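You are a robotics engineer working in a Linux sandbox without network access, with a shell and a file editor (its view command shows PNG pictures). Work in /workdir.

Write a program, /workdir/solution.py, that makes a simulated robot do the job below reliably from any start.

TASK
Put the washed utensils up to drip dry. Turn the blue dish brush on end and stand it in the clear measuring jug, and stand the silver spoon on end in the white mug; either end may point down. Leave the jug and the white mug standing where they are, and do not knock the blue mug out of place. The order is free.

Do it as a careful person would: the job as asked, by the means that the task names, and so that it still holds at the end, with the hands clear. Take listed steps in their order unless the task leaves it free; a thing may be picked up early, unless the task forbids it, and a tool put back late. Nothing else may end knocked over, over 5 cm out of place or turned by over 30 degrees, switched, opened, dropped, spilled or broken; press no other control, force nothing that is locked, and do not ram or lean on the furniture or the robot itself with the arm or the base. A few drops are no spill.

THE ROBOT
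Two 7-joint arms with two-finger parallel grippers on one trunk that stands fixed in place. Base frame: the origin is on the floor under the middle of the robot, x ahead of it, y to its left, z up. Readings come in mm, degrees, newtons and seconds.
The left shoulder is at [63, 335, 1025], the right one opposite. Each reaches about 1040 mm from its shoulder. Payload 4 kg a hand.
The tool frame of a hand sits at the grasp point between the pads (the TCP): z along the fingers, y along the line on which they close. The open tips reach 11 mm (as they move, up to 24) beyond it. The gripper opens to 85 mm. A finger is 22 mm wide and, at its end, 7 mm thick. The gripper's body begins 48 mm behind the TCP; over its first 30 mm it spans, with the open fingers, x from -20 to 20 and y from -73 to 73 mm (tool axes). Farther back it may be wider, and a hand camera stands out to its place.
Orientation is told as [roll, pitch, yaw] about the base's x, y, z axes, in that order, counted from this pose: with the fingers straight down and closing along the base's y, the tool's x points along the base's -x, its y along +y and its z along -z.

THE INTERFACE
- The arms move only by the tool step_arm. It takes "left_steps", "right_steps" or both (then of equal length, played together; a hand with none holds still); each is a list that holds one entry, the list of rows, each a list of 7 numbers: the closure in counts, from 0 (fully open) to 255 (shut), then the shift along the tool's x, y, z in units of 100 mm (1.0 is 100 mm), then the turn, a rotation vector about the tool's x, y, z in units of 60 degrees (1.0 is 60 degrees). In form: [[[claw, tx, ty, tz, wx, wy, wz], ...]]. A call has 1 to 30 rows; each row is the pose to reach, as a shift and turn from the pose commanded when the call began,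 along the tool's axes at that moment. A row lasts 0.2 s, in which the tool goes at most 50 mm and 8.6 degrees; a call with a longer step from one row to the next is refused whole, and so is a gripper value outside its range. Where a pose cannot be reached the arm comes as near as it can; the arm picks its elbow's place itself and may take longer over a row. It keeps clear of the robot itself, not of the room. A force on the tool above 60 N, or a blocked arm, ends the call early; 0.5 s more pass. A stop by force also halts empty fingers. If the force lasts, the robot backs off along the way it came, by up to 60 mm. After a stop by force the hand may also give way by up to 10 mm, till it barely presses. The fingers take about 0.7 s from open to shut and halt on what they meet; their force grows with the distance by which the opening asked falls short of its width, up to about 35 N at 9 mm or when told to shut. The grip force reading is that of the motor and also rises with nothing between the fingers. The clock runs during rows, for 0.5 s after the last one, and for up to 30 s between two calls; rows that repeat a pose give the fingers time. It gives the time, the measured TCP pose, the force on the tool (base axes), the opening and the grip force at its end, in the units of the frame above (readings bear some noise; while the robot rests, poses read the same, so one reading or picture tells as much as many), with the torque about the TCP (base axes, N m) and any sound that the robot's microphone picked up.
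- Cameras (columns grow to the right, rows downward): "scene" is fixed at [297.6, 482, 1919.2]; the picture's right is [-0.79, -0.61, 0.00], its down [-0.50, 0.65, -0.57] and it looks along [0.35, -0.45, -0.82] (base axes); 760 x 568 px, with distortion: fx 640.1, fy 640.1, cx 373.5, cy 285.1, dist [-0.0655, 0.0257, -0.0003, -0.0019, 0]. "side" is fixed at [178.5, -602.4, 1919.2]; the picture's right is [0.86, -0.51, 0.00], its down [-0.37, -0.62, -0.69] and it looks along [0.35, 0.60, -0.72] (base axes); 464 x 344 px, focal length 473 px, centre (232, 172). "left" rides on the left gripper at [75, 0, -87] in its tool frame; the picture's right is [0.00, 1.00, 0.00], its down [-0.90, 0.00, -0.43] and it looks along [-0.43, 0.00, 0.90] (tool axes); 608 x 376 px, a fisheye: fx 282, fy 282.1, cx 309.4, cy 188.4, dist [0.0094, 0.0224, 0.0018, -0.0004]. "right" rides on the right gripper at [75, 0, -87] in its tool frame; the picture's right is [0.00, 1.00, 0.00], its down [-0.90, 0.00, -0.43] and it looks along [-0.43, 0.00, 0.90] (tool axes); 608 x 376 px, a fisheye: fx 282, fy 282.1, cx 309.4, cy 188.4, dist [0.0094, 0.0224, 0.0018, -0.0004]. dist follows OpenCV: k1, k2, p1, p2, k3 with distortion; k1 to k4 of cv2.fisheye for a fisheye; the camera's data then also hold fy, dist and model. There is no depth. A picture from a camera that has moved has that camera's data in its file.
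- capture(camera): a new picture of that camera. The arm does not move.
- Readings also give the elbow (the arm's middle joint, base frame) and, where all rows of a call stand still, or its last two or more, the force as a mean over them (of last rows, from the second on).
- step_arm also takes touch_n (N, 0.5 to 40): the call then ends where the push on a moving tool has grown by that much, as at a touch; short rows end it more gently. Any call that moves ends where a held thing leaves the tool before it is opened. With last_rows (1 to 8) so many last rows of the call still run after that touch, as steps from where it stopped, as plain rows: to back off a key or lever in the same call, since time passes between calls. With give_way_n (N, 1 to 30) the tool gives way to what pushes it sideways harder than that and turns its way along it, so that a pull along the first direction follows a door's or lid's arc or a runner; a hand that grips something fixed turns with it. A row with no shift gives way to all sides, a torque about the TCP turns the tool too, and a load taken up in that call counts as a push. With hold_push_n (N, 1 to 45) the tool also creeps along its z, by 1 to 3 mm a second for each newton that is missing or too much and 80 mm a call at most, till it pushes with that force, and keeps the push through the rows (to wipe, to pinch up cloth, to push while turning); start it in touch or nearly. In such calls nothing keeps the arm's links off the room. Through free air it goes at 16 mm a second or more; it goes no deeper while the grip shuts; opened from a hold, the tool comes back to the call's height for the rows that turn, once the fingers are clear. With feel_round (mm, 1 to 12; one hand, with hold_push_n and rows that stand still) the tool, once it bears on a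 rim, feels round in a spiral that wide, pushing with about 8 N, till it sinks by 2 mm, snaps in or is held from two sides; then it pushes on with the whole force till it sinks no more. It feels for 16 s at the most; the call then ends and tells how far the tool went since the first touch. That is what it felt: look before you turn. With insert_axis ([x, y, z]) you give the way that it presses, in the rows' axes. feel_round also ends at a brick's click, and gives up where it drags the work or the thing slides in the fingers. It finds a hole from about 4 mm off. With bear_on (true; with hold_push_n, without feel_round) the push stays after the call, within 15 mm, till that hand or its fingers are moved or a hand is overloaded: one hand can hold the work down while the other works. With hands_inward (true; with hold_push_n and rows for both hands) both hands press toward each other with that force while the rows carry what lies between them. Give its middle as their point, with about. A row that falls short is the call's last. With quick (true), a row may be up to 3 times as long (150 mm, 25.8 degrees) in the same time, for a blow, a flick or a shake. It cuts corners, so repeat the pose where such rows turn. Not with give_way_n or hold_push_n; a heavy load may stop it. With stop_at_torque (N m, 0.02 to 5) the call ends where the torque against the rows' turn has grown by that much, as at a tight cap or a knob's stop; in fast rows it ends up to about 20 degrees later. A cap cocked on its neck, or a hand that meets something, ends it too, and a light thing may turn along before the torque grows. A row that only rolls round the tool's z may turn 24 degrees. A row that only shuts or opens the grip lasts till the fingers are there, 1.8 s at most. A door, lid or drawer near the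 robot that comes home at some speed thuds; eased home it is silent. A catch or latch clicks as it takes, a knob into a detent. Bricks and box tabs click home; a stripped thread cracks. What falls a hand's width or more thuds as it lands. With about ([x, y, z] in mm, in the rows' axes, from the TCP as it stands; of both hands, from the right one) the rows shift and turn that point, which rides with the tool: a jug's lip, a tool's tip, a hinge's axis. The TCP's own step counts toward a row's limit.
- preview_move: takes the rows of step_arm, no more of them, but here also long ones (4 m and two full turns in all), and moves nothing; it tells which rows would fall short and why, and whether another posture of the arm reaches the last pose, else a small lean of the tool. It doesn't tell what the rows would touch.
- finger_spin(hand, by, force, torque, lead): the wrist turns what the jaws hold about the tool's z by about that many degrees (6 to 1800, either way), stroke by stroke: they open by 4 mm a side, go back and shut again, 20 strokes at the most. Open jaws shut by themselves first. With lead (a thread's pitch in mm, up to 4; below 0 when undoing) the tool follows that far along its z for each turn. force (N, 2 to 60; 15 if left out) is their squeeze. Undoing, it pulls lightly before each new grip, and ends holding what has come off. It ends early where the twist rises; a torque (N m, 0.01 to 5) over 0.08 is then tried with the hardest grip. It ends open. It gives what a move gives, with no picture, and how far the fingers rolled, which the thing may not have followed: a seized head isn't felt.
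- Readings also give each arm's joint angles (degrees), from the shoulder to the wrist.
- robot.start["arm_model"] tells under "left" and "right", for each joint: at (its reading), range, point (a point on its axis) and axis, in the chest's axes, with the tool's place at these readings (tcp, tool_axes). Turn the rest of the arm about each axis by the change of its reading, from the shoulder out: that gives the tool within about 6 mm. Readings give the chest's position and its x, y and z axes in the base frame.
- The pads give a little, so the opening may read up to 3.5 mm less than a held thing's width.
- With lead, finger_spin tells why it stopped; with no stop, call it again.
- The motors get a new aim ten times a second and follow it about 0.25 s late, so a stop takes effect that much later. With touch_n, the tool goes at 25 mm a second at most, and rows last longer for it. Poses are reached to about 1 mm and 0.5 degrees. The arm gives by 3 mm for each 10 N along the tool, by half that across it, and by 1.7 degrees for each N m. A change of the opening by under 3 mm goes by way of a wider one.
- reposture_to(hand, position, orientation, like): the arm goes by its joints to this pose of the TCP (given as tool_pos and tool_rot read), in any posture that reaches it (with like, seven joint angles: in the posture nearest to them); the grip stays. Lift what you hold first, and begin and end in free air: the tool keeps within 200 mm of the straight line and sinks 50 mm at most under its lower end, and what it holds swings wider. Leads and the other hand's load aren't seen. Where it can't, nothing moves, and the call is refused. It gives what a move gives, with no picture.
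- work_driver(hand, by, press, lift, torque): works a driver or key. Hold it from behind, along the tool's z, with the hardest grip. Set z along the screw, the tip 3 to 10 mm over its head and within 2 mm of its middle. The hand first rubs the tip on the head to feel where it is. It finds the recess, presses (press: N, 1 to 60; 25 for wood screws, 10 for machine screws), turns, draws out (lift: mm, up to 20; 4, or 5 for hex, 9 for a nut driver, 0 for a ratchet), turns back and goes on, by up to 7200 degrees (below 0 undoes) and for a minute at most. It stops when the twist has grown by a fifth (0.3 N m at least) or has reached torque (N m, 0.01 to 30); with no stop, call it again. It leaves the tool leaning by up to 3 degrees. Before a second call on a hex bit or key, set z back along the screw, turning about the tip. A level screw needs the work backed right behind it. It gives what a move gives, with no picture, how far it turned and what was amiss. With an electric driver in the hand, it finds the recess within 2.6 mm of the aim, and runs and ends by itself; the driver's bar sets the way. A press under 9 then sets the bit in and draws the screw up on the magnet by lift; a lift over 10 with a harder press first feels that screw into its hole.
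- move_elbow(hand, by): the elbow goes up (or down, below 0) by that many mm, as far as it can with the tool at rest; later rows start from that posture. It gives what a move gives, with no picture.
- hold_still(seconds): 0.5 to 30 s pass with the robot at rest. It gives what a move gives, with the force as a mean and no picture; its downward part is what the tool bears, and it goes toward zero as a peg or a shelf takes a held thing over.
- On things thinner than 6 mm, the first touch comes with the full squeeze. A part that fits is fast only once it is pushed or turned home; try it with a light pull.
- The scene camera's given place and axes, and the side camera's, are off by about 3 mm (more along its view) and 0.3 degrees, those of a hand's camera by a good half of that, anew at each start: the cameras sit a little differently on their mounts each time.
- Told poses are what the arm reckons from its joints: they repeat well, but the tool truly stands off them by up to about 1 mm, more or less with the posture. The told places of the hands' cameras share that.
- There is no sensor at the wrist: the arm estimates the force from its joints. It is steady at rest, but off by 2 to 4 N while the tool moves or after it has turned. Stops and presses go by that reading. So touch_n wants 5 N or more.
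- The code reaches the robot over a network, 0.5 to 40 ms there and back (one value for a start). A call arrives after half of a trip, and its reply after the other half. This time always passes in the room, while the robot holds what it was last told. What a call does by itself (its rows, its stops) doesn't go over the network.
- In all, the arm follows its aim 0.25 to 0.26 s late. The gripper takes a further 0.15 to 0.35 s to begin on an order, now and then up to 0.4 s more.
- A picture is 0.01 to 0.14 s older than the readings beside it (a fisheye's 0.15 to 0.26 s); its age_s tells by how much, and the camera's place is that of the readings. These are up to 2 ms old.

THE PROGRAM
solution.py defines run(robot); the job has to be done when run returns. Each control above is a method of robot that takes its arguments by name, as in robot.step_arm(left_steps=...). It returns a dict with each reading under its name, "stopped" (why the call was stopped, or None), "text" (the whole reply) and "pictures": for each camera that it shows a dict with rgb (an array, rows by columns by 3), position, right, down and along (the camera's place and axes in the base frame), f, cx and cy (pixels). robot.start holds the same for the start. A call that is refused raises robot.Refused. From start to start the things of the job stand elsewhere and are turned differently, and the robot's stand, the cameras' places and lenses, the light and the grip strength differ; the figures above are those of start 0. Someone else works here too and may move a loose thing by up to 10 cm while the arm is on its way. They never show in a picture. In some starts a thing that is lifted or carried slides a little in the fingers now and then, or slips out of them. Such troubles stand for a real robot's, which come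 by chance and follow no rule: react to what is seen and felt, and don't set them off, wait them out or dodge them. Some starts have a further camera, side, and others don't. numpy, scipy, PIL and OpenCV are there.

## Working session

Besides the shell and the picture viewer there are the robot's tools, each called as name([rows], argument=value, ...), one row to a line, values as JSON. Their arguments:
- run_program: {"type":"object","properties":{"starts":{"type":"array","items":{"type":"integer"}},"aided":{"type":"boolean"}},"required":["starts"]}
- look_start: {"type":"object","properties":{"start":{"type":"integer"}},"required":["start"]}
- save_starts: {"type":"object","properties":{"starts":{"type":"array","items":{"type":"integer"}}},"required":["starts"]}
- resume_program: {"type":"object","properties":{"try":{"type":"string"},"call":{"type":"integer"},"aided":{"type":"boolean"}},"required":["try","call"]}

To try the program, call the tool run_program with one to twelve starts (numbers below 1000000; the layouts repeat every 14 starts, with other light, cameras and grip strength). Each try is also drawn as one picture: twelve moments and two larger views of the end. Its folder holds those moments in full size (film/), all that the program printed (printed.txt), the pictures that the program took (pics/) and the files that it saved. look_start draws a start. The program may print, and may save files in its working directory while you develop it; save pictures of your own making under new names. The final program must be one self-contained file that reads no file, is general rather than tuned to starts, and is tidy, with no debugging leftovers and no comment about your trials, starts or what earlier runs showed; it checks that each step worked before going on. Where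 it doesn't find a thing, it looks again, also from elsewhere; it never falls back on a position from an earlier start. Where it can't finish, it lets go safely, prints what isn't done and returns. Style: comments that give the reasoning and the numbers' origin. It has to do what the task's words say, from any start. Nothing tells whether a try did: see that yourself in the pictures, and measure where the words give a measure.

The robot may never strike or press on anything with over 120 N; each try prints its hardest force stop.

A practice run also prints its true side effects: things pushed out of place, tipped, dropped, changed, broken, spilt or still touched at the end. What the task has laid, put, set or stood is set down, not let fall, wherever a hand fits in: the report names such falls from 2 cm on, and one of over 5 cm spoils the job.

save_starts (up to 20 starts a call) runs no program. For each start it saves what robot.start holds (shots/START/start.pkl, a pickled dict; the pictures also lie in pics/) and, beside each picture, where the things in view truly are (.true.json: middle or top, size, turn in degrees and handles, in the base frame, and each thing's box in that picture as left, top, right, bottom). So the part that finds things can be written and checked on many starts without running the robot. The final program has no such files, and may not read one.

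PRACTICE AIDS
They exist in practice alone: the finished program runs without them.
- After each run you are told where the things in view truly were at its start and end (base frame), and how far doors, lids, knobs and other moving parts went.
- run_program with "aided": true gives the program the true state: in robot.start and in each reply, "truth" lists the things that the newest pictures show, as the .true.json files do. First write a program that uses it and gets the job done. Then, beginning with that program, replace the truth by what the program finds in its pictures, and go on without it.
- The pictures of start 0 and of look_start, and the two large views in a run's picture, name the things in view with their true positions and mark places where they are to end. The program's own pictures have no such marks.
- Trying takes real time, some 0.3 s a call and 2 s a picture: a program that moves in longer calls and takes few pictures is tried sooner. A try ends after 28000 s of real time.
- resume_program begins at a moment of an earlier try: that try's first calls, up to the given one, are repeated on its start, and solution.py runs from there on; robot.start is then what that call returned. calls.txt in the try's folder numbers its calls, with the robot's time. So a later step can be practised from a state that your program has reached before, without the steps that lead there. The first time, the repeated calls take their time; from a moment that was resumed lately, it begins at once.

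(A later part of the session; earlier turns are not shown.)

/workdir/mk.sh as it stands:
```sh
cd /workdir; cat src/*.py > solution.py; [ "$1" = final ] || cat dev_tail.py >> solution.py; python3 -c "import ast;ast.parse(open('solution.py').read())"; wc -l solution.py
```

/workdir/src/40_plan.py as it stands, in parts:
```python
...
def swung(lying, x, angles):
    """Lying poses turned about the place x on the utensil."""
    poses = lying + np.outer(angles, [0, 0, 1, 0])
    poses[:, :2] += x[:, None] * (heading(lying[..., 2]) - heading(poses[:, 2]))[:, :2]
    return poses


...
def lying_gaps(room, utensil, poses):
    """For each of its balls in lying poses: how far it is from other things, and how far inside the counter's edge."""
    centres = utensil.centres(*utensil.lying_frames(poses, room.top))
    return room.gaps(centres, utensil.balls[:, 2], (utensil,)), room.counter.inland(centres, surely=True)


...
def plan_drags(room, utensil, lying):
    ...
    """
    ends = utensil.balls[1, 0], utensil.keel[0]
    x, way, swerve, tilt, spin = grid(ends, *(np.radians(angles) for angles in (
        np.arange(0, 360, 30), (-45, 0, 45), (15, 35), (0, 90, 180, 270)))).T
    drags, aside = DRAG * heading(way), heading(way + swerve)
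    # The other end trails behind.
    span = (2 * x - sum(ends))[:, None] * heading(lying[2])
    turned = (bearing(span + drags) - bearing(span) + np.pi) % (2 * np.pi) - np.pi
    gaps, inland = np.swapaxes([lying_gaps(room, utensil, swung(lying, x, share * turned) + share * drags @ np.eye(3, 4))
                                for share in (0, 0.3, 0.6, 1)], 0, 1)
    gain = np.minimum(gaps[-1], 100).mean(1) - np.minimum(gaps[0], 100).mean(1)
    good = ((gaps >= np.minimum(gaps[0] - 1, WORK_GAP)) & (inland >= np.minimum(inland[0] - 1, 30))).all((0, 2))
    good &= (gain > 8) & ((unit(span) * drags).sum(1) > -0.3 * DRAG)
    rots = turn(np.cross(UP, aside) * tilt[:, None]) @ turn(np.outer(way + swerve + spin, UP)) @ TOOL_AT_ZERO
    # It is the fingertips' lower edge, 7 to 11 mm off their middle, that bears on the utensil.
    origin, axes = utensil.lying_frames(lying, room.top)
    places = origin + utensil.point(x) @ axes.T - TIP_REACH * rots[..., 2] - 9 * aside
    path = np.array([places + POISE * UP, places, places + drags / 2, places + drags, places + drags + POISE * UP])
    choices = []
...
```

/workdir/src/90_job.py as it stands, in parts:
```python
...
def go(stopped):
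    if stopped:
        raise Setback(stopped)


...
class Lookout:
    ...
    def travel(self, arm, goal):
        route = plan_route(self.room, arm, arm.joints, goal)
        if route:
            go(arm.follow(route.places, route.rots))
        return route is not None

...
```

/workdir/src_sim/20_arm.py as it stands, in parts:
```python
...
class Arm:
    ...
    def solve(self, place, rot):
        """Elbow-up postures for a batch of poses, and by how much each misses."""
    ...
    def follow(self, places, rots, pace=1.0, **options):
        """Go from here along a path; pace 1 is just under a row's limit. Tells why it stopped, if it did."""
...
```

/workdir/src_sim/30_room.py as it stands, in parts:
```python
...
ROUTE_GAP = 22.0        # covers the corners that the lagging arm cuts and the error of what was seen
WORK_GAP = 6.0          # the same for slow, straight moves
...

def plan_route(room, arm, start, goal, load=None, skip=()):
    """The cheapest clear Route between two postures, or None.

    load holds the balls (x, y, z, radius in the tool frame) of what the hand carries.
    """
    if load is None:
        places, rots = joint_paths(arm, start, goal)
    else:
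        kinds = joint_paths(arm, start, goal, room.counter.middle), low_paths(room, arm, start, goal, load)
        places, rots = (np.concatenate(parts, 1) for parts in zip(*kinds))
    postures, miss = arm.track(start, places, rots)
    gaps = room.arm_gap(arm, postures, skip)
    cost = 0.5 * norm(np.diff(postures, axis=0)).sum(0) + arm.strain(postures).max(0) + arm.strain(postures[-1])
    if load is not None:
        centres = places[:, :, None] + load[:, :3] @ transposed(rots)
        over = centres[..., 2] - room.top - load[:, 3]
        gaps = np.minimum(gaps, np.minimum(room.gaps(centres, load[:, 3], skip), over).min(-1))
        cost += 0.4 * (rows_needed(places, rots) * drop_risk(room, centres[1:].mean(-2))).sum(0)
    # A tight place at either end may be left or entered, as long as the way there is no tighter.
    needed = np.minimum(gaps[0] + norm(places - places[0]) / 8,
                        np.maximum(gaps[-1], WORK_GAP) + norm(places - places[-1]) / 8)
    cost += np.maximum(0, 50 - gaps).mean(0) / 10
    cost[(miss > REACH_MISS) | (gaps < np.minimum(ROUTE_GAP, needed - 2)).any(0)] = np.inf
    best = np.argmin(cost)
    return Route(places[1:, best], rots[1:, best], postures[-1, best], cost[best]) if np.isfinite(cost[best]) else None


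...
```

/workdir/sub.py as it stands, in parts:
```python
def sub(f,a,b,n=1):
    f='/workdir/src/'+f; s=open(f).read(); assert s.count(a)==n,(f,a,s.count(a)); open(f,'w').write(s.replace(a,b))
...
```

```bash
cd /workdir; cat src/90_job.py
```

```text
# ---------------------------------------------------------------- looking round

SURVEY_RANGE = 470.0    # from here a hand's camera takes in the whole counter
CLOSE_RANGE = 290.0     # and from here a pixel is a millimetre
SWINGS = (0.0, 0.8, -0.8, 0.4, -0.4)    # the sides from which a place is looked at, one after another
STANDING_SCORE = 0.38   # an empty mug's own edges can add up to a quarter; a handle in it gives over a half


def go(stopped):
    if stopped:
        raise Setback(stopped)


def enough(thing, further_looks):
    """The score that proves a thing; what shows from several sides needn't show as well."""
    return thing.least_score * (1 - 0.08 * further_looks)


class Lookout:
    """Moves the hands' cameras about and keeps the room up to date."""

    def __init__(self, link, room):
        self.link, self.room = link, room
        scene = link.latest["pictures"]["scene"]
        eye, along = np.array(scene["position"]), np.array(scene["along"])
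        self.middle = eye + along * (room.top - eye[2]) / along[2]     # the scene camera is aimed at the work
        self.lying = {}     # utensil: the pose in which it was last seen
        self.close_view = None      # the last look from close by at a lying utensil

    def travel(self, arm, goal):
        route = plan_route(self.room, arm, arm.joints, goal)
        if route:
            go(arm.follow(route.places, route.rots))
        return route is not None

    def park(self, *arms):
        """High before its own shoulder, a hand is out of the way and still sees the counter."""
        for arm in arms:
            eye = arm.shoulder + [330, 50 * np.sign(arm.shoulder[1]), 400]
            places, rots = camera_poses(eye[None], eye + (self.middle - eye) * [0.45, 0.45, 1], [1, 0, 0.5])
            if norm(arm.pose[0] - places[0]) > 30:
                self.travel(arm, arm.solve(places, rots)[0][0])

    def aim(self, target, distance, swing, only=None, tilt=0.35):
        """Bring a hand's camera to bear on a point: the better placed one, or only this one. Gives its arm, or None."""
        choices = [choice for arm in ([only] if only else self.link.arms)
                   for choice in plan_view(self.room, arm, target, distance, swing, tilt, alone=not only)]
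        for _, arm, posture in sorted(choices, key=lambda choice: choice[0]):
            if not only:
                self.park(self.link.other(arm))
            if self.travel(arm, posture):
                return arm
        return None

    def views(self, *arms, fixed=True):
        # The arm lags by 0.25 s and a picture may be as old again.
        self.link.call("hold_still", seconds=0.5)
        cameras = [arm.name for arm in arms if arm] + (self.link.fixed_cameras if fixed else [])
        return [View(self.link, name, self.link.robot.capture(camera=name)["pictures"][name]) for name in cameras]

    def survey(self):
        """Measure the counter and find all that is on it, looking from more sides while something is missing."""
        room, arms = self.room, self.link.arms
        self.park(*arms)
        views = self.views(*arms, fixed=False)
        counter, missing = map_counter(views, self.middle), ["counter"]
        for count, swings in enumerate(((-0.8, 0.8), (0.0,), (-1.4, 1.4))):
            for arm in arms:
                for swing in swings:
                    if self.aim(counter.middle if counter else self.middle, SURVEY_RANGE, swing, arm):
                        views += self.views(arm, fixed=False)
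                self.park(arm)
            counter = map_counter(views, counter.middle if counter else self.middle)
            if counter is None:
                continue
            self.middle, room.top = counter.middle, counter.middle[2]
            # A vessel hides the counter round it, so it may stand well outside the part that was mapped.
            places = counter.places(7, -160)
            found = [vessel for vessel in VESSELS if self.sight_vessel(vessel, views, places, enough(vessel, count))]
            missing = [vessel.name for vessel in (JUG, WHITE_MUG, BLUE_MUG) if vessel not in found]
            if not missing:
                break
        else:
            raise Setback(f"the {' and the '.join(missing)} could not be found")
        room.set_counter(counter)
        for utensil in (BRUSH, SPOON):
            if utensil not in room.standing:
                self.lying.pop(utensil, None)
                if self.sight_lying(utensil, views) > utensil.least_score:
                    room.set_counter(room.counter.under(np.array(room.posts[utensil])))
        # From here on the hands go between things, and must be no wider than their balls allow for.
        for arm in arms:
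            arm.set_opening(GRIP_OPENING)

    def sight_vessel(self, vessel, views, places, least):
        """Seek a vessel at these places, and take it into the room if it scores this much."""
        for other, place in self.room.vessels.items():
            if other is not vessel:
                places = places[norm(places - place[:2]) > other.foot_radius + vessel.foot_radius - 15]
        axis, score = find_vessel(vessel, views, self.room.top, places)
        if score < least:
            return False
        angle, lead = find_handle(vessel, views, self.room.top, axis)
        known = self.room.vessels.get(vessel)
        if known is not None and (lead < 0.14 or norm(axis - known[:2]) < 15):
            angle = known[2]
        self.room.set_vessel(vessel, np.append(axis, angle))
        return True

    def near(self, vessel, least=0.0, most=115.0):
        """Places round where a vessel was last seen; someone may have moved it by up to 100 mm."""
        steps = grid(*[np.arange(-most, most + 1, 5)] * 2)
        return self.room.vessels[vessel][:2] + steps[(norm(steps) >= least) & (norm(steps) <= most)]

    def vessels_moved(self, views):
        """Follow any vessel that shows clearly better elsewhere than where it was."""
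        moved = False
        for vessel in (JUG, WHITE_MUG, BLUE_MUG):
            staying = find_vessel(vessel, views, self.room.top, self.near(vessel, most=10))[1]
            to_beat = max(vessel.least_score, staying + 0.15)
            moved |= self.sight_vessel(vessel, views, self.near(vessel, least=15), to_beat)
        return moved

    def check_vessels(self, arm):
        """A last look before this hand goes down between them; gives the views."""
        views = self.views(arm)
        if self.vessels_moved(views):
            raise Setback("a vessel has been moved")
        return views

    def locate_vessel(self, vessel):
        views = []
        for count, swing in enumerate(SWINGS):
            arm = self.aim(self.room.rim(vessel) - vessel.height / 2 * UP, CLOSE_RANGE, swing)
            views += self.views(arm, fixed=not arm)
            if self.sight_vessel(vessel, views, self.near(vessel), enough(vessel, count)):
                return
        raise Setback(f"the {vessel.name} is not to be seen")

    def telling(self, utensil, views):
        """The views, or parts of them, that tell of a utensil.

        The fixed cameras may be off by more than a spoon's handle is wide, and the glaze of mugs and kettle has
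        glints and edges much like a spoon's.
        """
        if utensil.look == "blue":
            return views
        solids = [solid for vessel, place in self.room.vessels.items() if vessel.look != "clear"
                  for solid in vessel_solids(vessel, self.room.top, place)]
        by_hand = [view for view in views if view.camera not in self.link.fixed_cameras]
        return [view.without(solids) for view in by_hand or views]

    def sight_lying(self, utensil, views, within=np.inf):
        """Take the best place for a lying utensil, within this distance of its last, into the room; gives its score."""
        views, expected = self.telling(utensil, views), self.lying.get(utensil)
        self.lying[utensil], score = find_lying(utensil, views, self.room, expected, within)
        self.room.set_lying(utensil, self.lying[utensil])
        return score

    def locate(self, utensil):
        """Look closely where a utensil last lay, then at each best hint in turn. Gives the score, or 0."""
        earlier = []
        for count, swing in enumerate(SWINGS):
            target = at_height(self.lying[utensil], self.room.top)
            self.aim(target, CLOSE_RANGE, swing)
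            views = self.views(*self.link.arms)
            self.vessels_moved(views)
            score = self.sight_lying(utensil, views + earlier)
            self.close_view = min(views, key=lambda view: norm(view.eye - target))
            if score > enough(utensil, count) and norm(self.lying[utensil][:2] - target[:2]) < 130:
                return score
            earlier = [self.close_view] + earlier[:1]
        return 0.0

    def left_at(self, utensil, place):
        self.lying[utensil] = np.append(place[:2], self.lying[utensil][2:])

    def stands(self, utensil):
        """Whether it is seen standing in its vessel, from two sides or, if those don't show it, from up to four."""
        vessel, views = utensil.vessel, []
        for count, swing in enumerate(SWINGS[1:]):
            views += self.views(self.aim(self.room.rim(vessel), CLOSE_RANGE, swing), fixed=not views)
            if count:
                self.vessels_moved(views)
                score = standing_score(utensil, self.telling(utensil, views), self.room.top, self.room.vessels[vessel])
                if score > STANDING_SCORE:
                    self.room.set_standing(utensil)
                    return True
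        return False


# ---------------------------------------------------------------- handling

class Errand:
    """Taking a utensil once, to stand it or to lay it where it can be taken better."""

    def __init__(self, lookout, utensil, failed):
        self.lookout, self.link, self.room = lookout, lookout.link, lookout.room
        self.utensil, self.failed = utensil, failed
        self.way = self.arm = self.hold = None
        self.trail = []         # the tool's poses since it took hold

    def run(self):
        """Tells whether the utensil was stood, rather than laid elsewhere."""
        try:
            if not self.approach():
                self.drag()
                return False
            self.take()
            self.carry()
            if self.way.spot is None:
                self.stand()
            else:
                self.lay()
        except (Setback, self.link.robot.Refused):
            if self.way:
                self.failed.append((self.arm, self.way.grip[0]))
            if self.hold:
                self.let_go()
            raise
        return self.way.spot is None

    def approach(self):
        """Poise a hand over the utensil, by a way that has been worked out to its end; tells whether there is one."""
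        room, utensil, lying = self.room, self.utensil, self.lookout.lying[self.utensil]
        for way in islice(plan_ways(room, utensil, lying, self.failed), 30):
            self.lookout.park(self.link.other(way.arm))
            route = plan_route(room, way.arm, way.arm.joints, way.poised)
            if route is None:
                continue
            _, lifted, cost = reach_costs(room, way.arm, utensil, lying, way.grip, route.end)
            hold = grip_poses(utensil, lying, room.top, way.grip)[2]
            if np.isfinite(cost[0]) and plan_carry(room, way.arm, utensil, hold, lifted[0], way.spot, way.grip):
                self.way, self.arm = way, way.arm
                go(way.arm.follow(route.places, route.rots))
                return True
        return False

    def drag(self):
        """Slide it out into the open. The next look tells how far it came along."""
        lookout, utensil = self.lookout, self.utensil
        for _, arm, poised, drag in plan_drags(self.room, utensil, lookout.lying[utensil]):
            lookout.park(self.link.other(arm))
            if lookout.travel(arm, poised):
                break
        else:
            raise Setback(f"neither arm has a clear way to the {utensil.name}")
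        lookout.check_vessels(arm)
        arm.set_opening(0)
        if arm.feel_down(POISE + 12):
            # A push of 8 N is twice the error of the force's estimate, and gives the rubber its grip.
            arm.shift(0 * drag, hold_push_n=8)
            arm.shift(drag, 0.15, hold_push_n=8)
        arm.shift(POISE * UP)
        arm.set_opening(GRIP_OPENING)

    def take(self):
        lookout, room, utensil, arm = self.lookout, self.room, self.utensil, self.arm
        views, expected = lookout.check_vessels(arm), lookout.lying[utensil]
        score = lookout.sight_lying(utensil, views, within=120)
        if score < 0.7 * utensil.least_score or lying_apart(lookout.lying[utensil], expected) > 30:
            raise Setback(f"the {utensil.name} is no longer where it was")
        if utensil.look == "blue":
            # The fixed cameras may be off by all that the fingers have to spare, so the hands have the last word.
            lookout.sight_lying(utensil, [views[0], lookout.close_view], within=30)
        if np.isinf(reach_costs(room, arm, utensil, lookout.lying[utensil], self.way.grip, arm.joints)[2][0]):
            raise Setback(f"seen from close by, the {utensil.name} can't be taken this way")
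        places, rots, self.hold = grip_poses(utensil, lookout.lying[utensil], room.top, self.way.grip)
        go(arm.follow(places + POISE * UP, rots, 0.4))
        # Pictures give the counter's height to about 10 mm, the fingertips to 1. Half open they are 2 mm shorter.
        height, drop = places[0, 2] - room.top, fingertip_drop(self.way.grip[1], TIP_REACH - 2)
        top = arm.pose[0][2] - drop if arm.feel_down(POISE + height - drop + 20) else room.top
        if top > room.top + 12:
            raise Setback(f"a finger came down on something beside the {utensil.name}")
        go(arm.shift((top + height - arm.pose[0][2]) * UP))
        arm.set_opening(0)
        # The width tells whether it is the place on the handle that was meant, unless the utensil has rolled over.
        leeway = 3 if len(self.failed) < 2 and lookout.lying[utensil][3] == 0 else 11
        if not arm.holding or abs(arm.opening - utensil.width(self.way.grip[0], self.hold.axes[0, 1])) > leeway:
            raise Setback(f"the fingers closed to {arm.opening:.0f} mm, which is not the {utensil.name}'s handle")
        if room.counter.inland(places[0], surely=True) > 20:
            room.top = top
        self.trail = [arm.pose]
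        del room.posts[utensil]
        self.move([arm.pose[0] + LIFT * UP], [arm.pose[1]], 0.3)

    def move(self, places, rots, pace):
        self.trail += zip(places, rots)
        stopped = self.arm.follow(places, rots, pace)
        self.check_grip()
        go(stopped)

    def check_grip(self):
        if not self.arm.holding:
            raise Slip(f"the {self.utensil.name} slipped out of the fingers")

    def carry(self):
        self.lookout.park(self.link.other(self.arm))
        route = plan_carry(self.room, self.arm, self.utensil, self.hold, self.arm.joints, self.way.spot, self.way.grip)
        if route is None:
            raise Setback(f"there is no clear way on with the {self.utensil.name}")
        self.move(route.places, route.rots, 0.7)

    def lay(self):
        self.arm.feel_down(LIFT)
        self.lookout.lying[self.utensil] = self.way.spot
        self.trail = []
        self.let_go()

    def measure_hold(self, hands_first):
        """See how the utensil really lies in the fingers."""
        lookout, utensil, arm, hold = self.lookout, self.utensil, self.arm, self.hold
        other, target = self.link.other(arm), self.room.rim(utensil.vessel) + 2 * HOVER * UP
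        place, rot = arm.pose
        # It turns most easily about the line on which the fingers close. The hand's own camera can't tell that,
        # so the other one looks along this line.
        swing = np.arctan(np.tan(bearing(rot[:, 1]) - bearing(target - other.shoulder)))
        aimed = lookout.aim(target, CLOSE_RANGE, swing, only=other, tilt=1.0)
        views = lookout.views(arm, other)
        self.check_grip()
        lookout.vessels_moved(views)
        # The fixed cameras may be off by more than a spoon's handle is wide.
        for chosen in (views[:2], views) if aimed and hands_first else (views,):
            origin, axes, score = find_held(utensil, chosen, place + rot @ hold.origin[0], rot @ hold.axes[0],
                                            hold.grip[0], arm.opening * rot[:, 1])
            if score > utensil.least_score:
                self.hold = Hold((origin - place)[None] @ rot, rot.T @ axes[None], hold.grip)
                return

    def line_up(self):
        """Bring the lower end over the vessel's middle; tells whether the move was too small to need a further look."""
        room, utensil, arm, hold = self.room, self.utensil, self.arm, self.hold
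        place, rot = arm.pose
        places, rots = hover_poses(room, utensil, hold, np.full(len(SLANTS), bearing(rot[:, 2])), SLANTS)
        (postures,), miss = arm.track(arm.joints, places[None], rots[None])
        costs = stand_cost(room, arm, utensil, hold, postures) + norm(places - place) / 30
        costs[(norm(places - place) > 50) | (miss > REACH_MISS)] = np.inf
        best = cheapest(costs, 1)
        if not len(best):
            self.carry()
            return False
        if np.isinf(stand_cost(room, arm, utensil, hold, postures[best], alone=False)[0]):
            self.lookout.park(self.link.other(arm))
        self.move(places[best], rots[best], 0.3)
        return True

    def lower(self):
        """Go down into the vessel; tells whether the utensil came to rest on its bottom. If not, it rises again."""
        arm, vessel = self.arm, self.utensil.vessel
        hovering, depth = arm.pose[0], HOVER + vessel.height - vessel.floor
        # The lower end's place is known to 5 mm or so, and it may still slide by 15.
        touched = arm.feel_down(depth + 20)
        self.check_grip()
        if touched and hovering[2] - arm.pose[0][2] > depth - 25:
            if not self.lookout.vessels_moved(self.lookout.views(self.link.other(arm))):
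                return True
        go(arm.shift(hovering - arm.pose[0], 0.3))
        return False

    def stand(self):
        utensil, arm = self.utensil, self.arm
        # Each other go weighs the cameras differently, so that a misreading isn't simply repeated.
        for hands_first in (True, False, True, False):
            self.measure_hold(hands_first)
            if self.line_up() and self.lower():
                break
        else:
            raise Setback(f"the {utensil.name} would not go into the {utensil.vessel.name}")
        self.lookout.park(self.link.other(arm))
        # Leant nearly against the rim, it has no way left to fall when the fingers open.
        place, rot = arm.pose
        places, rots = lean_path(utensil, self.hold, place[None] + 2 * UP, rot[None])
        self.trail = []
        arm.follow(places[:, 0], rots[:, 0], 0.4)
        arm.set_opening(GRIP_OPENING)
        self.room.set_standing(utensil)
        self.lookout.left_at(utensil, place)
        go(arm.follow(*back_off_path(*arm.pose), 0.4))

    def let_go(self):
        """Take what is still held back the way it came and set it down; then open and rise."""
        lookout, arm = self.lookout, self.arm
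        if self.trail and arm.holding:
            lookout.park(self.link.other(arm))
            places, rots = (np.array(part) for part in zip(*self.trail))
            back = slice(max(1, norm(places - arm.pose[0]).argmin()), 0, -1)
            arm.follow(places[back], rots[back], 0.6)
            arm.feel_down(arm.pose[0][2] - places[0, 2])
        if self.trail:
            lookout.left_at(self.utensil, arm.pose[0])
        self.room.posts.pop(self.utensil, None)
        arm.set_opening(GRIP_OPENING)
        arm.shift(POISE * UP)


# ---------------------------------------------------------------- the job

MOST_GOES = 24
PATIENCE = 4            # goes in a row: one to drag it out, one to lay it better, one to stand it, one to spare


def put_up(lookout, utensil, failed):
    """One go at a utensil; tells whether it then stands in its vessel."""
    lookout.locate_vessel(utensil.vessel)
    # One that left the hand over its vessel may be in it already.
    left_over_it = norm(lookout.lying[utensil][:2] - lookout.room.rim(utensil.vessel)[:2]) < 80
    if left_over_it and lookout.stands(utensil):
        return True
    if lookout.locate(utensil) and not Errand(lookout, utensil, failed).run():
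        return False
    if lookout.stands(utensil):
        return True
    raise Setback(f"the {utensil.name} is seen neither on the counter nor in the {utensil.vessel.name}")


def run(robot):
    link = Link(robot)
    lookout = Lookout(link, Room(link))
    # The brush goes first: the jug is reached over the mugs, where a standing spoon would be in the way.
    waiting, failed, surveyed, in_vain = [BRUSH, SPOON], {BRUSH: [], SPOON: []}, False, 0
    for _ in range(MOST_GOES):
        utensil, other = waiting[0], SPOON if waiting[0] is BRUSH else BRUSH
        in_vain += 1
        try:
            if not surveyed:
                lookout.survey()
                surveyed = True
            if put_up(lookout, utensil, failed[utensil]):
                # Work on this one might have upset the other.
                waiting, in_vain = [other] if other in waiting or not lookout.stands(other) else [], 0
        except (Setback, robot.Refused) as setback:
            print(f"Setback: {setback}")
            in_vain = 0 if isinstance(setback, Slip) else in_vain
        if not waiting:
            break
        if in_vain == PATIENCE:
            # Something may have been misread, or lie in the way: all is sought afresh, and the other gets a turn.
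            waiting, surveyed, in_vain = waiting[::-1], False, 0
    try:
        lookout.park(*link.arms)
    except (Setback, robot.Refused) as setback:
        print(f"The arms could not be parked: {setback}")
    for utensil in (BRUSH, SPOON):
        if utensil in waiting:
            print(f"Not done: the {utensil.name} is not seen standing in the {utensil.vessel.name}.")
        else:
            print(f"Done: the {utensil.name} stands in the {utensil.vessel.name}.")
```

```bash
cd /workdir; cat sim.py; cat t19.py; cat sub.py; cat lint.py; cat dev_tail.py
```

```text
# kinematic stand-in for the robot, with sight replaced by the truth: finds dead ends of planning and job logic
import pickle,glob,time,sys,os,types,traceback,io,contextlib
for f in sorted(glob.glob(os.environ.get('SRC','src')+'/*.py')): exec(compile(open(f).read(),f,'exec'))
WORLDS=pickle.load(open('v/worlds.pkl','rb')); VS={v.name:v for v in VESSELS}; US={u.name:u for u in (BRUSH,SPOON)}
class Fake:
    class Refused(Exception): pass
    def __init__(s,seed,wild):
        s.rng=r=np.random.default_rng(seed); n=seed%14; st=pickle.load(open('shots/%d/start.pkl'%(n+14*r.integers(4)),'rb'))
        s.start=st; s.link=Link(s); s.arms={a.name:a for a in s.link.arms}; s.q={a.name:a.joints for a in s.link.arms}
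        for a in s.link.arms: a.low,a.high=a.low-0.03,a.high+0.03
        s.open={'left':85.,'right':85.}; s.t=0; s.log=[]; s.mingap=(99,'')
        w=WORLDS[n]; s.counter=Counter(w['plane'],w['bare']); s.room=Room(s.link); s.room.top=910.
        for k,p in w['vessels'].items(): s.room.set_vessel(VS[k],p.copy())
        s.room.set_counter(s.counter); s.lying={US[k]:p*[1,1,1,0] for k,p in w['lying'].items()}; s.standing=set(); s.held=None
        for u,p in s.lying.items(): s.room.set_lying(u,p)
        if wild:
            for th in (JUG,WHITE_MUG,BLUE_MUG,BRUSH,SPOON): s.shove(th,0,70,np.pi)
        s.moves=r.choice(3,p=[.4,.5,.1]); s.slip=r.choice([0,.012,.025]); s.start={**st,**s.readings()}
    def fits(s,th,p,gap=8):
        if isinstance(th,Vessel):
            C=np.array([(*(p+o*heading(p[2]))[:2],915,r) for o,r,h in th.posts]); ok=s.counter.inland(C[:1])[0]>20 or norm(p[:2]-s.room.vessels[th][:2])<15
            return ok and (s.room.gaps(C[:,:3],C[:,3],(th,))>gap).all() and min(norm((p-a.shoulder)[:2]) for a in s.link.arms)<960
        c=th.centres(*th.lying_frames(p,910.)); return (s.room.gaps(c,th.balls[:,2],(th,))>gap).all() and s.counter.inland(c)[1:].min()>5 and s.counter.inland(c,True).max()>0
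    def shove(s,th,lo,hi,ang):
        for _ in range(60):
            p=(s.room.vessels if isinstance(th,Vessel) else s.lying)[th].copy(); p[:2]+=s.rng.uniform(lo,hi)*heading(np.array(s.rng.uniform(0,7)))[:2]; p[2]+=s.rng.uniform(-ang,ang)
            if s.fits(th,p,15):
                if isinstance(th,Vessel): s.room.set_vessel(th,p)
                else: s.lying[th]=p; s.room.set_lying(th,p)
                return True
    def readings(s):
        out={'time':s.t,'stopped':None}
        for n,a in s.arms.items():
            p,R=a.forward(s.q[n])[:2]; out[n+'_tool_pos']=p.round(1); out[n+'_tool_rot']=Rotation.from_matrix(R@TOOL_AT_ZERO).as_euler('xyz',degrees=True).round(1)
            out[n+'_joint angles']=np.degrees(s.q[n]).round(1); out[n+'_gripper_width']=s.open[n]
        s.link.latest=out; return out
    def hold_still(s,seconds): s.t+=1; return s.readings()
    def frame(s):
        u,n,o,A,_=s.held; p,R=s.arms[n].forward(s.q[n])[:2]; return p+R@o,R@A
    def inside(s,u,c): return norm(c[-1,:2]-s.room.vessels[u.vessel][:2])<u.vessel.foot_radius-8
    def release(s,slip):
        u,n,_,_,roll=s.held; o,A=s.frame(); c=u.centres(o,A); h=c[:,2].min()-910-u.balls[-1,2]; s.held=None; r=s.rng
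        if s.inside(u,c) and A[2,0]<-.8: s.standing.add(u); s.room.set_standing(u); return
        if not slip and h>25: s.log.append('LETFALL%.0f'%h)
        for k in range(400):
            sp=(slip*.3*max(h,10))+k*.5; p=np.array([*(o[:2]+r.normal(size=2)*sp),bearing(A[:,0])+r.normal()*(sp/100+3*(abs(A[2,0])>.8)),roll])
            if slip and h>60: p[3]=np.radians(r.choice(u.rolls)) if r.random()<.35 else 0
            if s.fits(u,p,1): break
        s.lying[u]=p; s.room.set_lying(u,p)
    def touching(s,n):
        p,R=s.arms[n].forward(s.q[n])[:2]
        if s.held and s.held[1]==n:
            u=s.held[0]; c=u.centres(*s.frame())
            if s.inside(u,c): return c[-1,2]-u.balls[-1,2]<910+u.vessel.floor
            return p[2]<s.grip_z
        return p[2]-fingertip_drop(np.arccos(min(1,-R[2,2])),22)<910+(0 if s.open[n]>1 else min([u.lying_frames(l,0.)[0][2]+15 for u,l in s.lying.items()],default=0)+10)
    def step_arm(s,left_steps=None,right_steps=None,touch_n=None,hold_push_n=None):
        n='left' if left_steps else 'right'; rows=np.array((left_steps or right_steps)[0]); a=s.arms[n]; p0,R0=a.forward(s.q[n])[:2]; stopped=None
        P=np.vstack([p0,p0+100*rows[:,1:4]@R0.T]); R=np.concatenate([R0[None],R0@turn(np.radians(60*rows[:,4:]))])
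        if len(rows)>30 or norm(np.diff(P,axis=0)).max()>50 or np.degrees(norm(turn_vector(transposed(R[:-1])@R[1:]))).max()>8.6: raise s.Refused('row too long')
        if rows[0,0]<255:
            if s.held and s.held[1]==n: s.release(0)
            s.open[n]=85*(1-rows[0,0]/255)
        elif not s.held and s.open[n]>1:
            s.open[n]=0.
            for u,l in list(s.lying.items()):
                o,A=u.lying_frames(l,910.); x=((p0-o)@A)[0]; pt=o+A@u.point(x); off=(pt-p0)@R0
                if abs(x)<u.spine[-1,0] and abs(off[1])<20 and abs(off[0])<20 and abs(off[2])<35:
                    sk=np.arctan(np.tan(bearing(R0[:,1])+np.pi/2-l[2])); o,A=u.lying_frames(swung(l,np.array([x]),np.array([sk]))[0],910.); o=o-off[1]*R0[:,1]
                    s.held=[u,n,(o-p0)@R0,R0.T@A,l[3]]; s.open[n]=float(u.width(x,R0[:,1]@A)); s.grip_z=p0[2]; del s.lying[u]; del s.room.posts[u]; s.slid=s.rng.random()<.5; break
        if hold_push_n:
            tip=p0+24*R0[:,2]; dr=(P[-1]-p0)*[1,1,0]
            for u,l in s.lying.items():
                ends=u.balls[1,0],u.keel[0]
                for x in ends:
                    if norm(l[:2]+x*heading(l[2])[:2]-tip[:2])<18:
                        span=(2*x-sum(ends))*heading(l[2]); s.lying[u]=swung(l,np.array([x]),np.array([bearing(span+dr)-bearing(span)]))[0]+np.append(dr,0); s.room.set_lying(u,s.lying[u])
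        for p,r in zip(P[1:],R[1:]):
            before=s.q[n]
            for _ in range(4): s.q[n],miss=a.step(s.q[n],p,r,relax=0.002*s.rng.normal())
            s.t+=.2; s.readings()
            F=s.room.fence; s.room.fence=F[:0]; g=s.room.arm_gap(a,s.q[n],tuple(s.lying)+tuple(s.standing),True,True); s.room.fence=F
            if g<s.mingap[0]: s.mingap=(g,'%s@%.0f'%(n,s.t))
            if touch_n and s.touching(n): s.q[n]=(before+s.q[n])/2; s.q[n]=before if s.touching(n) else s.q[n]; stopped='touch'; break
            if s.held and s.held[1]==n and p[2]>s.grip_z+10 and not touch_n:
                if s.slid and s.rng.random()<.05:
                    s.slid=False; T=turn(np.array([0,s.rng.normal()*.12,0])); s.held[2:4]=T@(s.held[2]+s.held[3][:,0]*s.rng.uniform(0,8)),T@s.held[3]
                if s.rng.random()<s.slip: s.release(1); s.open[n]=0.; stopped='left the tool'; break
        s.t+=.5; return {**s.readings(),'stopped':stopped}
W=None
def _views(self,*arms,fixed=True):
    if sys._getframe(1).f_code.co_name in('check_vessels','take','locate') and W.moves and W.rng.random()<.3:
        th=[JUG,WHITE_MUG,*W.lying,*W.lying][W.rng.integers(2+2*len(W.lying))]
        if not any(u.vessel is th for u in W.standing):
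            old=copy(W.room.vessels); ok=W.shove(th,30,100,.3)
            if isinstance(th,Vessel) and min(W.room.arm_gap(a,W.q[a.name],(BRUSH,SPOON),True,True) for a in W.link.arms)<10: W.room.set_vessel(th,old[th])
            elif ok: W.moves-=1; W.log.append('mv:'+th.name.split()[-1])
    return [types.SimpleNamespace(camera=a.name,eye=a.pose[0]) for a in arms if a]+[types.SimpleNamespace(camera='scene',eye=np.array([0,0,1900.]))]*fixed
Lookout.views=_views; Lookout.telling=lambda s,u,V:V
def map_counter(V,m): return W.counter
def find_vessel(v,V,top,places):
    t=W.room.vessels.get(v)
    return (t[:2]+W.rng.normal(size=2)*1.5,.8) if t is not None and norm(places-t[:2]).min()<6 else (places[0],.1)
def find_handle(v,*a): return W.room.vessels[v][2],.3
def find_lying(u,V,room,ex,within):
    t=W.lying.get(u)
    return (t+W.rng.normal(size=4)*[1.5,1.5,.01,0],.6) if t is not None and (ex is None or norm(t[:2]-ex[:2])<within) else (ex if ex is not None else np.array([*W.counter.middle[:2],0,0]),.1)
def find_held(u,V,o,A,*a): return (*W.frame(),.7) if W.held else (o,A,0)
def standing_score(u,*a): return .7*(u in W.standing)
def _wrap(owner,name,after):
    f=getattr(owner,name)
    def g(*a,**k): r=f(*a,**k); after(r,*a,**k); return r
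    setattr(owner,name,g)
_wrap(Errand,'approach',lambda r,s:W.log.append('drag?' if r is False else '%s%s%s%.0f'%(s.utensil.name[0],s.arm.name[0],'R' if s.way.spot is not None else '',s.way.cost)))
_wrap(Lookout,'aim',lambda r,*a,**k:r or k.get('only') or len(a)>4 or W.log.append('noaim'))
SHORT={'slipped':'slip','no longer':'moved','vessel has':'vmoved','neither arm':'NOWAY','no clear way on':'NOCARRY','close by':'CLOSE','would not go':'NOGO','fell short':'SHORT'}
def print_(t):
    if W.log[-6:]==['NOWAY']*6: raise RuntimeError('stuck')
    if t.startswith('Setback'): W.log.append(next((v for k,v in SHORT.items() if k in t),t[9:60]))
    elif t.startswith('The arms'): W.log.append(t)
def episode(seed,wild):
    global W,print
    global MOST_GOES
    W=Fake(seed,wild); t0=time.time(); p=print; print=print_
    try: run(W)
    except RuntimeError: pass
    except Exception: W.log.append('CRASH '+traceback.format_exc()[-500:])
    if len(W.standing)<2 or 'NOWAY' in W.log or 'noaim' in W.log: pickle.dump(dict(n=seed%14,vessels={v.name:q for v,q in W.room.vessels.items()},lying={u.name:q for u,q in W.lying.items()},standing=[u.name for u in W.standing],latest=W.readings()),open('v/end_%d.pkl'%seed,'wb'))
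    print=p; high=min(a.forward(W.q[a.name])[0][2] for a in W.link.arms)
    print('ok  ' if len(W.standing)==2 else 'FAIL',seed,'L%d'%(seed%14),'%.0fs'%(time.time()-t0),' '.join(W.log),'GAP%.0f%s'%W.mingap if W.mingap[0]<3 else '','UNPARKED' if high<1250 else '',flush=True)
if __name__=='__main__':
    for seed in eval(sys.argv[2]): episode(seed,int(sys.argv[1]))
import os; os.environ['SRC']='src_sim'
from sim import *
import sim
sim.episode(287,1)
W=sim.W; room=W.room; link=W.link
for a in link.arms: a.low,a.high=a.low+0.03,a.high-0.03
for arm in link.arms:
    if arm.pose[0][2]>1250: continue
    eye = arm.shoulder + [330, 50 * np.sign(arm.shoulder[1]), 400]
    goal=arm.solve(*camera_poses(eye[None], eye + (W.counter.middle - eye) * [0.45, 0.45, 1], [1, 0, 0.5]))[0][0]
    start=arm.joints; places,rots=joint_paths(arm,start,goal); postures,miss=arm.track(start,places,rots); gaps=room.arm_gap(arm,postures)
    print(arm.name,arm.pose[0],arm.pose[1][:,2].round(2),np.degrees(start).round(),{v.name:p.round() for v,p in room.vessels.items()})
    print('miss',np.sort(miss).round(1)[::6]); print('gap0',gaps[0,0].round(),np.sort(gaps.min(0)).round()[::6]); k=gaps.min(0).argmax(); print(gaps[:20,k].round(), norm(places[:20,k]-places[0,k]).round())
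    c=arm.balls(start); print(room.gaps(c,BALL_RADII).round(),(c[:,2]-910-BALL_RADII).round())
def sub(f,a,b,n=1):
    f='/workdir/src/'+f; s=open(f).read(); assert s.count(a)==n,(f,a,s.count(a)); open(f,'w').write(s.replace(a,b))
def cut(f,a,b,new):
    f='/workdir/src/'+f; s=open(f).read(); i=s.index(a); j=s.index(b,i) if b else len(s); open(f,'w').write(s[:i]+new+s[j:])
import ast,re,collections
s=open('solution.py').read(); t=ast.parse(s)
loads=collections.Counter()
for n in ast.walk(t):
    if isinstance(n,ast.Name) and isinstance(n.ctx,ast.Load): loads[n.id]+=1
    if isinstance(n,ast.Attribute) and isinstance(n.ctx,ast.Load): loads[n.attr]+=1
for n in ast.walk(t):
    names=[]
    if isinstance(n,(ast.FunctionDef,ast.ClassDef)): names=[n.name]
    elif isinstance(n,(ast.Import,ast.ImportFrom)): names=[(a.asname or a.name) for a in n.names]
    elif isinstance(n,ast.Name) and isinstance(n.ctx,ast.Store): names=[n.id]
    elif isinstance(n,ast.Attribute) and isinstance(n.ctx,ast.Store): names=[n.attr]
    for x in names:
        if not loads[x] and x not in('_','run','__init__'): print('unused',x,n.lineno)
for f in ast.walk(t):
    if isinstance(f,ast.FunctionDef):
        L={n.id for n in ast.walk(f) if isinstance(n,ast.Name) and isinstance(n.ctx,ast.Load)}
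        S={n.id for n in ast.walk(f) if isinstance(n,ast.Name) and isinstance(n.ctx,ast.Store)}|{a.arg for a in f.args.args}
        for x in S-L-{'_','self'}: print('unused local',f.name,x)
# two blank lines before each top-level def / section
lines=s.split('\n')
for i,l in enumerate(lines):
    if l.startswith('# -----') and not(lines[i-1]==lines[i-2]=='' and lines[i-3]!=''): print('blank',i+1)
    if l!=l.rstrip(): print('trailing',i+1)
print(len(lines), 'lines; max', max(map(len,lines)))


# ======== development logging only
import pickle, sys
_L=[]; _T={}; _say=[]
def say(*a): print('  ',*a)
def _truth(r,room):
    for t in r.get('truth',[]):
        n=t['name']
        if n=='mug':
            ms=[x for x in r['truth'] if x['name']=='mug']
            if 'white mug' not in _T:
                sp=[x for x in r['truth'] if x['name']=='spoon']
                if len(ms)==2 and sp: ms.sort(key=lambda m:norm(np.array(m['centre'])-sp[0]['centre'])); _T['white mug'],_T['blue mug']=ms
                continue
            n=min(('white mug','blue mug'),key=lambda m:norm(np.array(_T[m]['centre'])-t['centre']))
        _T[n]=t
def _axis(v):
    t=_T.get(v.name); return None if t is None else (np.array(t['centre'])-{JUG:15,KETTLE:28}.get(v,19)*heading(np.radians(t['yaw'])))[:2]
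def _wrap(owner,name,after):
    f=getattr(owner,name) if owner else globals()[name]
    def g(*a,**k):
        r=f(*a,**k); after(r,*a,**k); return r
    setattr(owner,name,g) if owner else globals().__setitem__(name,g)
def _views(self,*arms,fixed=True):
    self.link.call("hold_still", seconds=0.5); pics={}
    for c in [arm.name for arm in arms if arm] + (self.link.fixed_cameras if fixed else []):
        r=self.link.robot.capture(camera=c); _truth(r,self.room); pics[c]=r['pictures'][c]
    _L.append(dict(tag=sys._getframe(1).f_code.co_name.replace('check_vessels','take'),pics=pics,truth=dict(_T),latest={k:v for k,v in self.link.latest.items() if k not in('pictures','truth')},
        vessels={v.name:p for v,p in self.room.vessels.items()},top=self.room.top,lying={u.name:p for u,p in self.lying.items()}))
    return [View(self.link,c,p) for c,p in pics.items()]
Lookout.views=_views
def _err(u,o,R):
    t=_T.get(u.name); return '' if t is None else 'e%.0f'%norm(o+R[:,2]*t['size'][2]/2-t['centre'])
def _n(): return '#%d'%(len(_L)-1)
def _sv(ok,self,v,views,places,least):
    to_beat=sys._getframe(2).f_code.co_name=='vessels_moved'
    a=_axis(v)
    if ok and to_beat: say(_n(),'MOVED',v.name,self.room.vessels[v].round())
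    if ok and a is not None and norm(a-self.room.vessels[v][:2])>(6 if v is not KETTLE else 20): say(_n(),'vessel err',v.name,(self.room.vessels[v][:2]-a).round())
    if not ok and not to_beat: say(_n(),'no',v.name)
_wrap(Lookout,'sight_vessel',_sv)
def _note(s): _say.append(s)
def _flush():
    if _say: say(' '.join(_say)); _say.clear()
_wrap(None,'find_lying',lambda r,u,V,*a:_note('%s%s %.2f%s'%(_n(),u.name[0],r[1],_err(u,*u.lying_frames(r[0],910.))+('r%.0f'%np.degrees(r[0][3]) if r[0][3] else ''))))
def _tip(u,o,A):
    t=_T.get(u.name)
    if t is None: return ''
    c,h=np.array(t['centre']),np.array(t['handles'][0]); hx=np.array([-26.3,0,8] if u is SPOON else [-65,0,12.5]); k=(70/26.3 if u is SPOON else 100/65)
    c2,h2=o+A[:,2]*t['size'][2]/2,o+A@hx
    return 'tip%.0f'%norm(((c2+(c2-h2)*k)-(c+(c-h)*k))[:2])
def _fh(r,u,V,o,R,*a):
    _note('%sheld%d %.2f%s d%.0f/%.0f'%(_n(),len(V),r[2],_tip(u,r[0],r[1]),norm(r[0]-o),np.degrees(norm(turn_vector(R.T@r[1])))))
_wrap(None,'find_held',_fh)
_wrap(None,'standing_score',lambda r,u,*a:_note('%sst%s %.2f'%(_n(),u.name[0],r)))
_wrap(Errand,'approach',lambda r,s:_note('DRAG' if not r else 'WAY %.1f%s x%d t%.0f s%d%s'%(s.way.cost,s.arm.name[0],s.way.grip[0],np.degrees(s.way.grip[1]),s.way.grip[2],'' if s.way.spot is None else ' RELAY k%.0f'%np.degrees(s.way.grip[3]))))
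_wrap(Errand,'take',lambda r,s:_note('top%.1f w%.1f'%(s.room.top,s.arm.opening)))
_fd=Arm.feel_down
def _feel(self,d):
    z=self.pose[0][2]; r=_fd(self,d); _note('%s%.0f'%('touch' if r else 'free',z-self.pose[0][2]-d)); return r
Arm.feel_down=_feel
_wrap(Arm,'follow',lambda r,*a,**k:r and 'touch_n' not in k and _note('STOP '+r[:60]))
_wrap(Lookout,'travel',lambda r,s,arm,g:r or _note('noroute'+arm.name[0]))
_wrap(Lookout,'aim',lambda r,*a,**k:r or _note('noaim'))
_wrap(Lookout,'survey',lambda r,s:_note('top%.0f'%s.room.top))
_pu=put_up
def put_up(lo,*a,**k):
    try: return _pu(lo,*a,**k)
    finally: _note('t%.0f'%lo.link.latest['time']); _flush()
_run=run
def run(robot):
    _truth(robot.start,None)
    try: _run(robot)
    finally: _flush(); pickle.dump(_L,open('data.pkl','wb'))
_wrap(Errand,'line_up',lambda r,s:_note('sl%.0f'%np.degrees(slant_of(s.utensil,s.hold,s.arm.pose[1][None]))[0] if r else 'recarry'))

_lg=Errand.let_go
def _let_go(s):
    if s.trail and not s.arm.holding:
        p,R=s.arm.pose; c=p+s.hold.load(s.utensil)[:,:3]@R.T; _lg(s); s.lookout.views(s.arm); t=_T.get(s.utensil.name)
        _note('SLIP h%.0f/%.0f in%.0f%s'%(c[:,2].min()-910,c[:,2].max()-910,s.room.counter.inland(c.mean(0),True),' went%.0f'%norm(c.mean(0)[:2]-t['centre'][:2]) if t else ''))
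    else: _lg(s)
Errand.let_go=_let_go
```

```bash
cd /workdir; export OMP_NUM_THREADS=1; sed -i "s/import os; os.environ\['SRC'\]='src_sim'/import os/" t19.py; timeout 500 python3 t19.py
```

```text
ok   287 L7 63s drR7 dr3 slip dlR15 slip dlR9 mv:brush dr7 sr3 slip sr4 slip sr5 noaim noaim noaim noaim  UNPARKED
right [ 545.1  162.1 1133.6] [ 0.84 -0.26 -0.48] [83. 49. 38. 51. 33. 72. 97.] {'measuring jug': array([ 970., -206.,    7.]), 'white mug': array([586., 151.,  -2.]), 'blue mug': array([564., 259.,   8.]), 'kettle': array([892., 194.,   5.])}
miss [0. 0. 0. 0. 0. 0. 0. 0. 0. 0.]
gap0 9.0 [-34. -22. -21. -11.  -8.  -7.   1.   2.   3.   5.]
[ 9.  6.  8. 16. 12. 13. 18. 26. 37. 51. 63. 63. 63. 63. 63. 63. 63. 63.
 63. 63.] [  0.  31.  61.  90. 119. 147. 175. 201. 227. 252. 277. 301. 324. 346.
 367. 388. 409. 428. 447. 465.]
[ 17.  17.  27.  27.  46.  47.  43.  70. 116. 165. 209. 246.  60. 106.
 106.  95. 244. 266. 296. 332. 374. 341. 341. 333. 325. 317. 309. 295.] [206. 206. 216. 216. 230. 230. 226. 237. 261. 285. 307. 322. 174. 217.
 217. 280. 320. 324. 327. 331. 334. 337. 337. 283. 228. 173. 118.  63.]
```

```bash
cd /workdir; sh mk.sh final; python3 lint.py; awk 'length>120{print FILENAME": "FNR": "length}' src/*.py
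```

```text
1822 solution.py
1823 lines; max 121
src/40_plan.py: 272: 121
```

```bash
cd /workdir; python3 - <<'E'
from sub import *
sub('30_room.py','def plan_route(room, arm, start, goal, load=None, skip=()):','def plan_route(room, arm, start, goal, load=None, skip=(), gap=ROUTE_GAP):')
sub('30_room.py','(gaps < np.minimum(ROUTE_GAP, needed - 2))','(gaps < np.minimum(gap, needed - 2))')
sub('90_job.py','''    def travel(self, arm, goal):
        route = plan_route(self.room, arm, arm.joints, goal)
        if route:
            go(arm.follow(route.places, route.rots))
        return route is not None
''','''    def travel(self, arm, goal, gap=ROUTE_GAP, pace=1.0):
        route = plan_route(self.room, arm, arm.joints, goal, gap=gap)
        if route:
            go(arm.follow(route.places, route.rots, pace))
        return route is not None
''')
sub('90_job.py','''                self.travel(arm, arm.solve(places, rots)[0][0])
''','''                goal = arm.solve(places, rots)[0][0]
                if not self.travel(arm, goal):
                    # A setback may leave it in a tight place; going slowly, it cuts no corners on the way out.
                    self.travel(arm, goal, WORK_GAP / 2, 0.3)
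''')
sub('40_plan.py','''    gaps, inland = np.swapaxes([lying_gaps(room, utensil, swung(lying, x, share * turned) + share * drags @ np.eye(3, 4))
                                for share in (0, 0.3, 0.6, 1)], 0, 1)
''','''    stages = [swung(lying, x, share * turned) + share * drags @ np.eye(3, 4) for share in (0, 0.3, 0.6, 1)]
    gaps, inland = np.swapaxes([lying_gaps(room, utensil, poses) for poses in stages], 0, 1)
''')
E
sh mk.sh final; python3 lint.py; export OMP_NUM_THREADS=1; timeout 300 python3 sim.py 1 "[287]"
rm -rf src_sim; cp -r src src_sim; (SRC=src_sim nohup python3 sim.py 1 "range(100,200)" > v/simA.txt 2>&1 &) ; (SRC=src_sim nohup python3 sim.py 1 "range(200,300)" > v/simB.txt 2>&1 &)
```

```text
1825 solution.py
1826 lines; max 120
ok   287 L7 52s drR7 dr3 slip dlR15 slip dlR9 mv:brush dr7 sr3 slip sr4 slip sr5  
```

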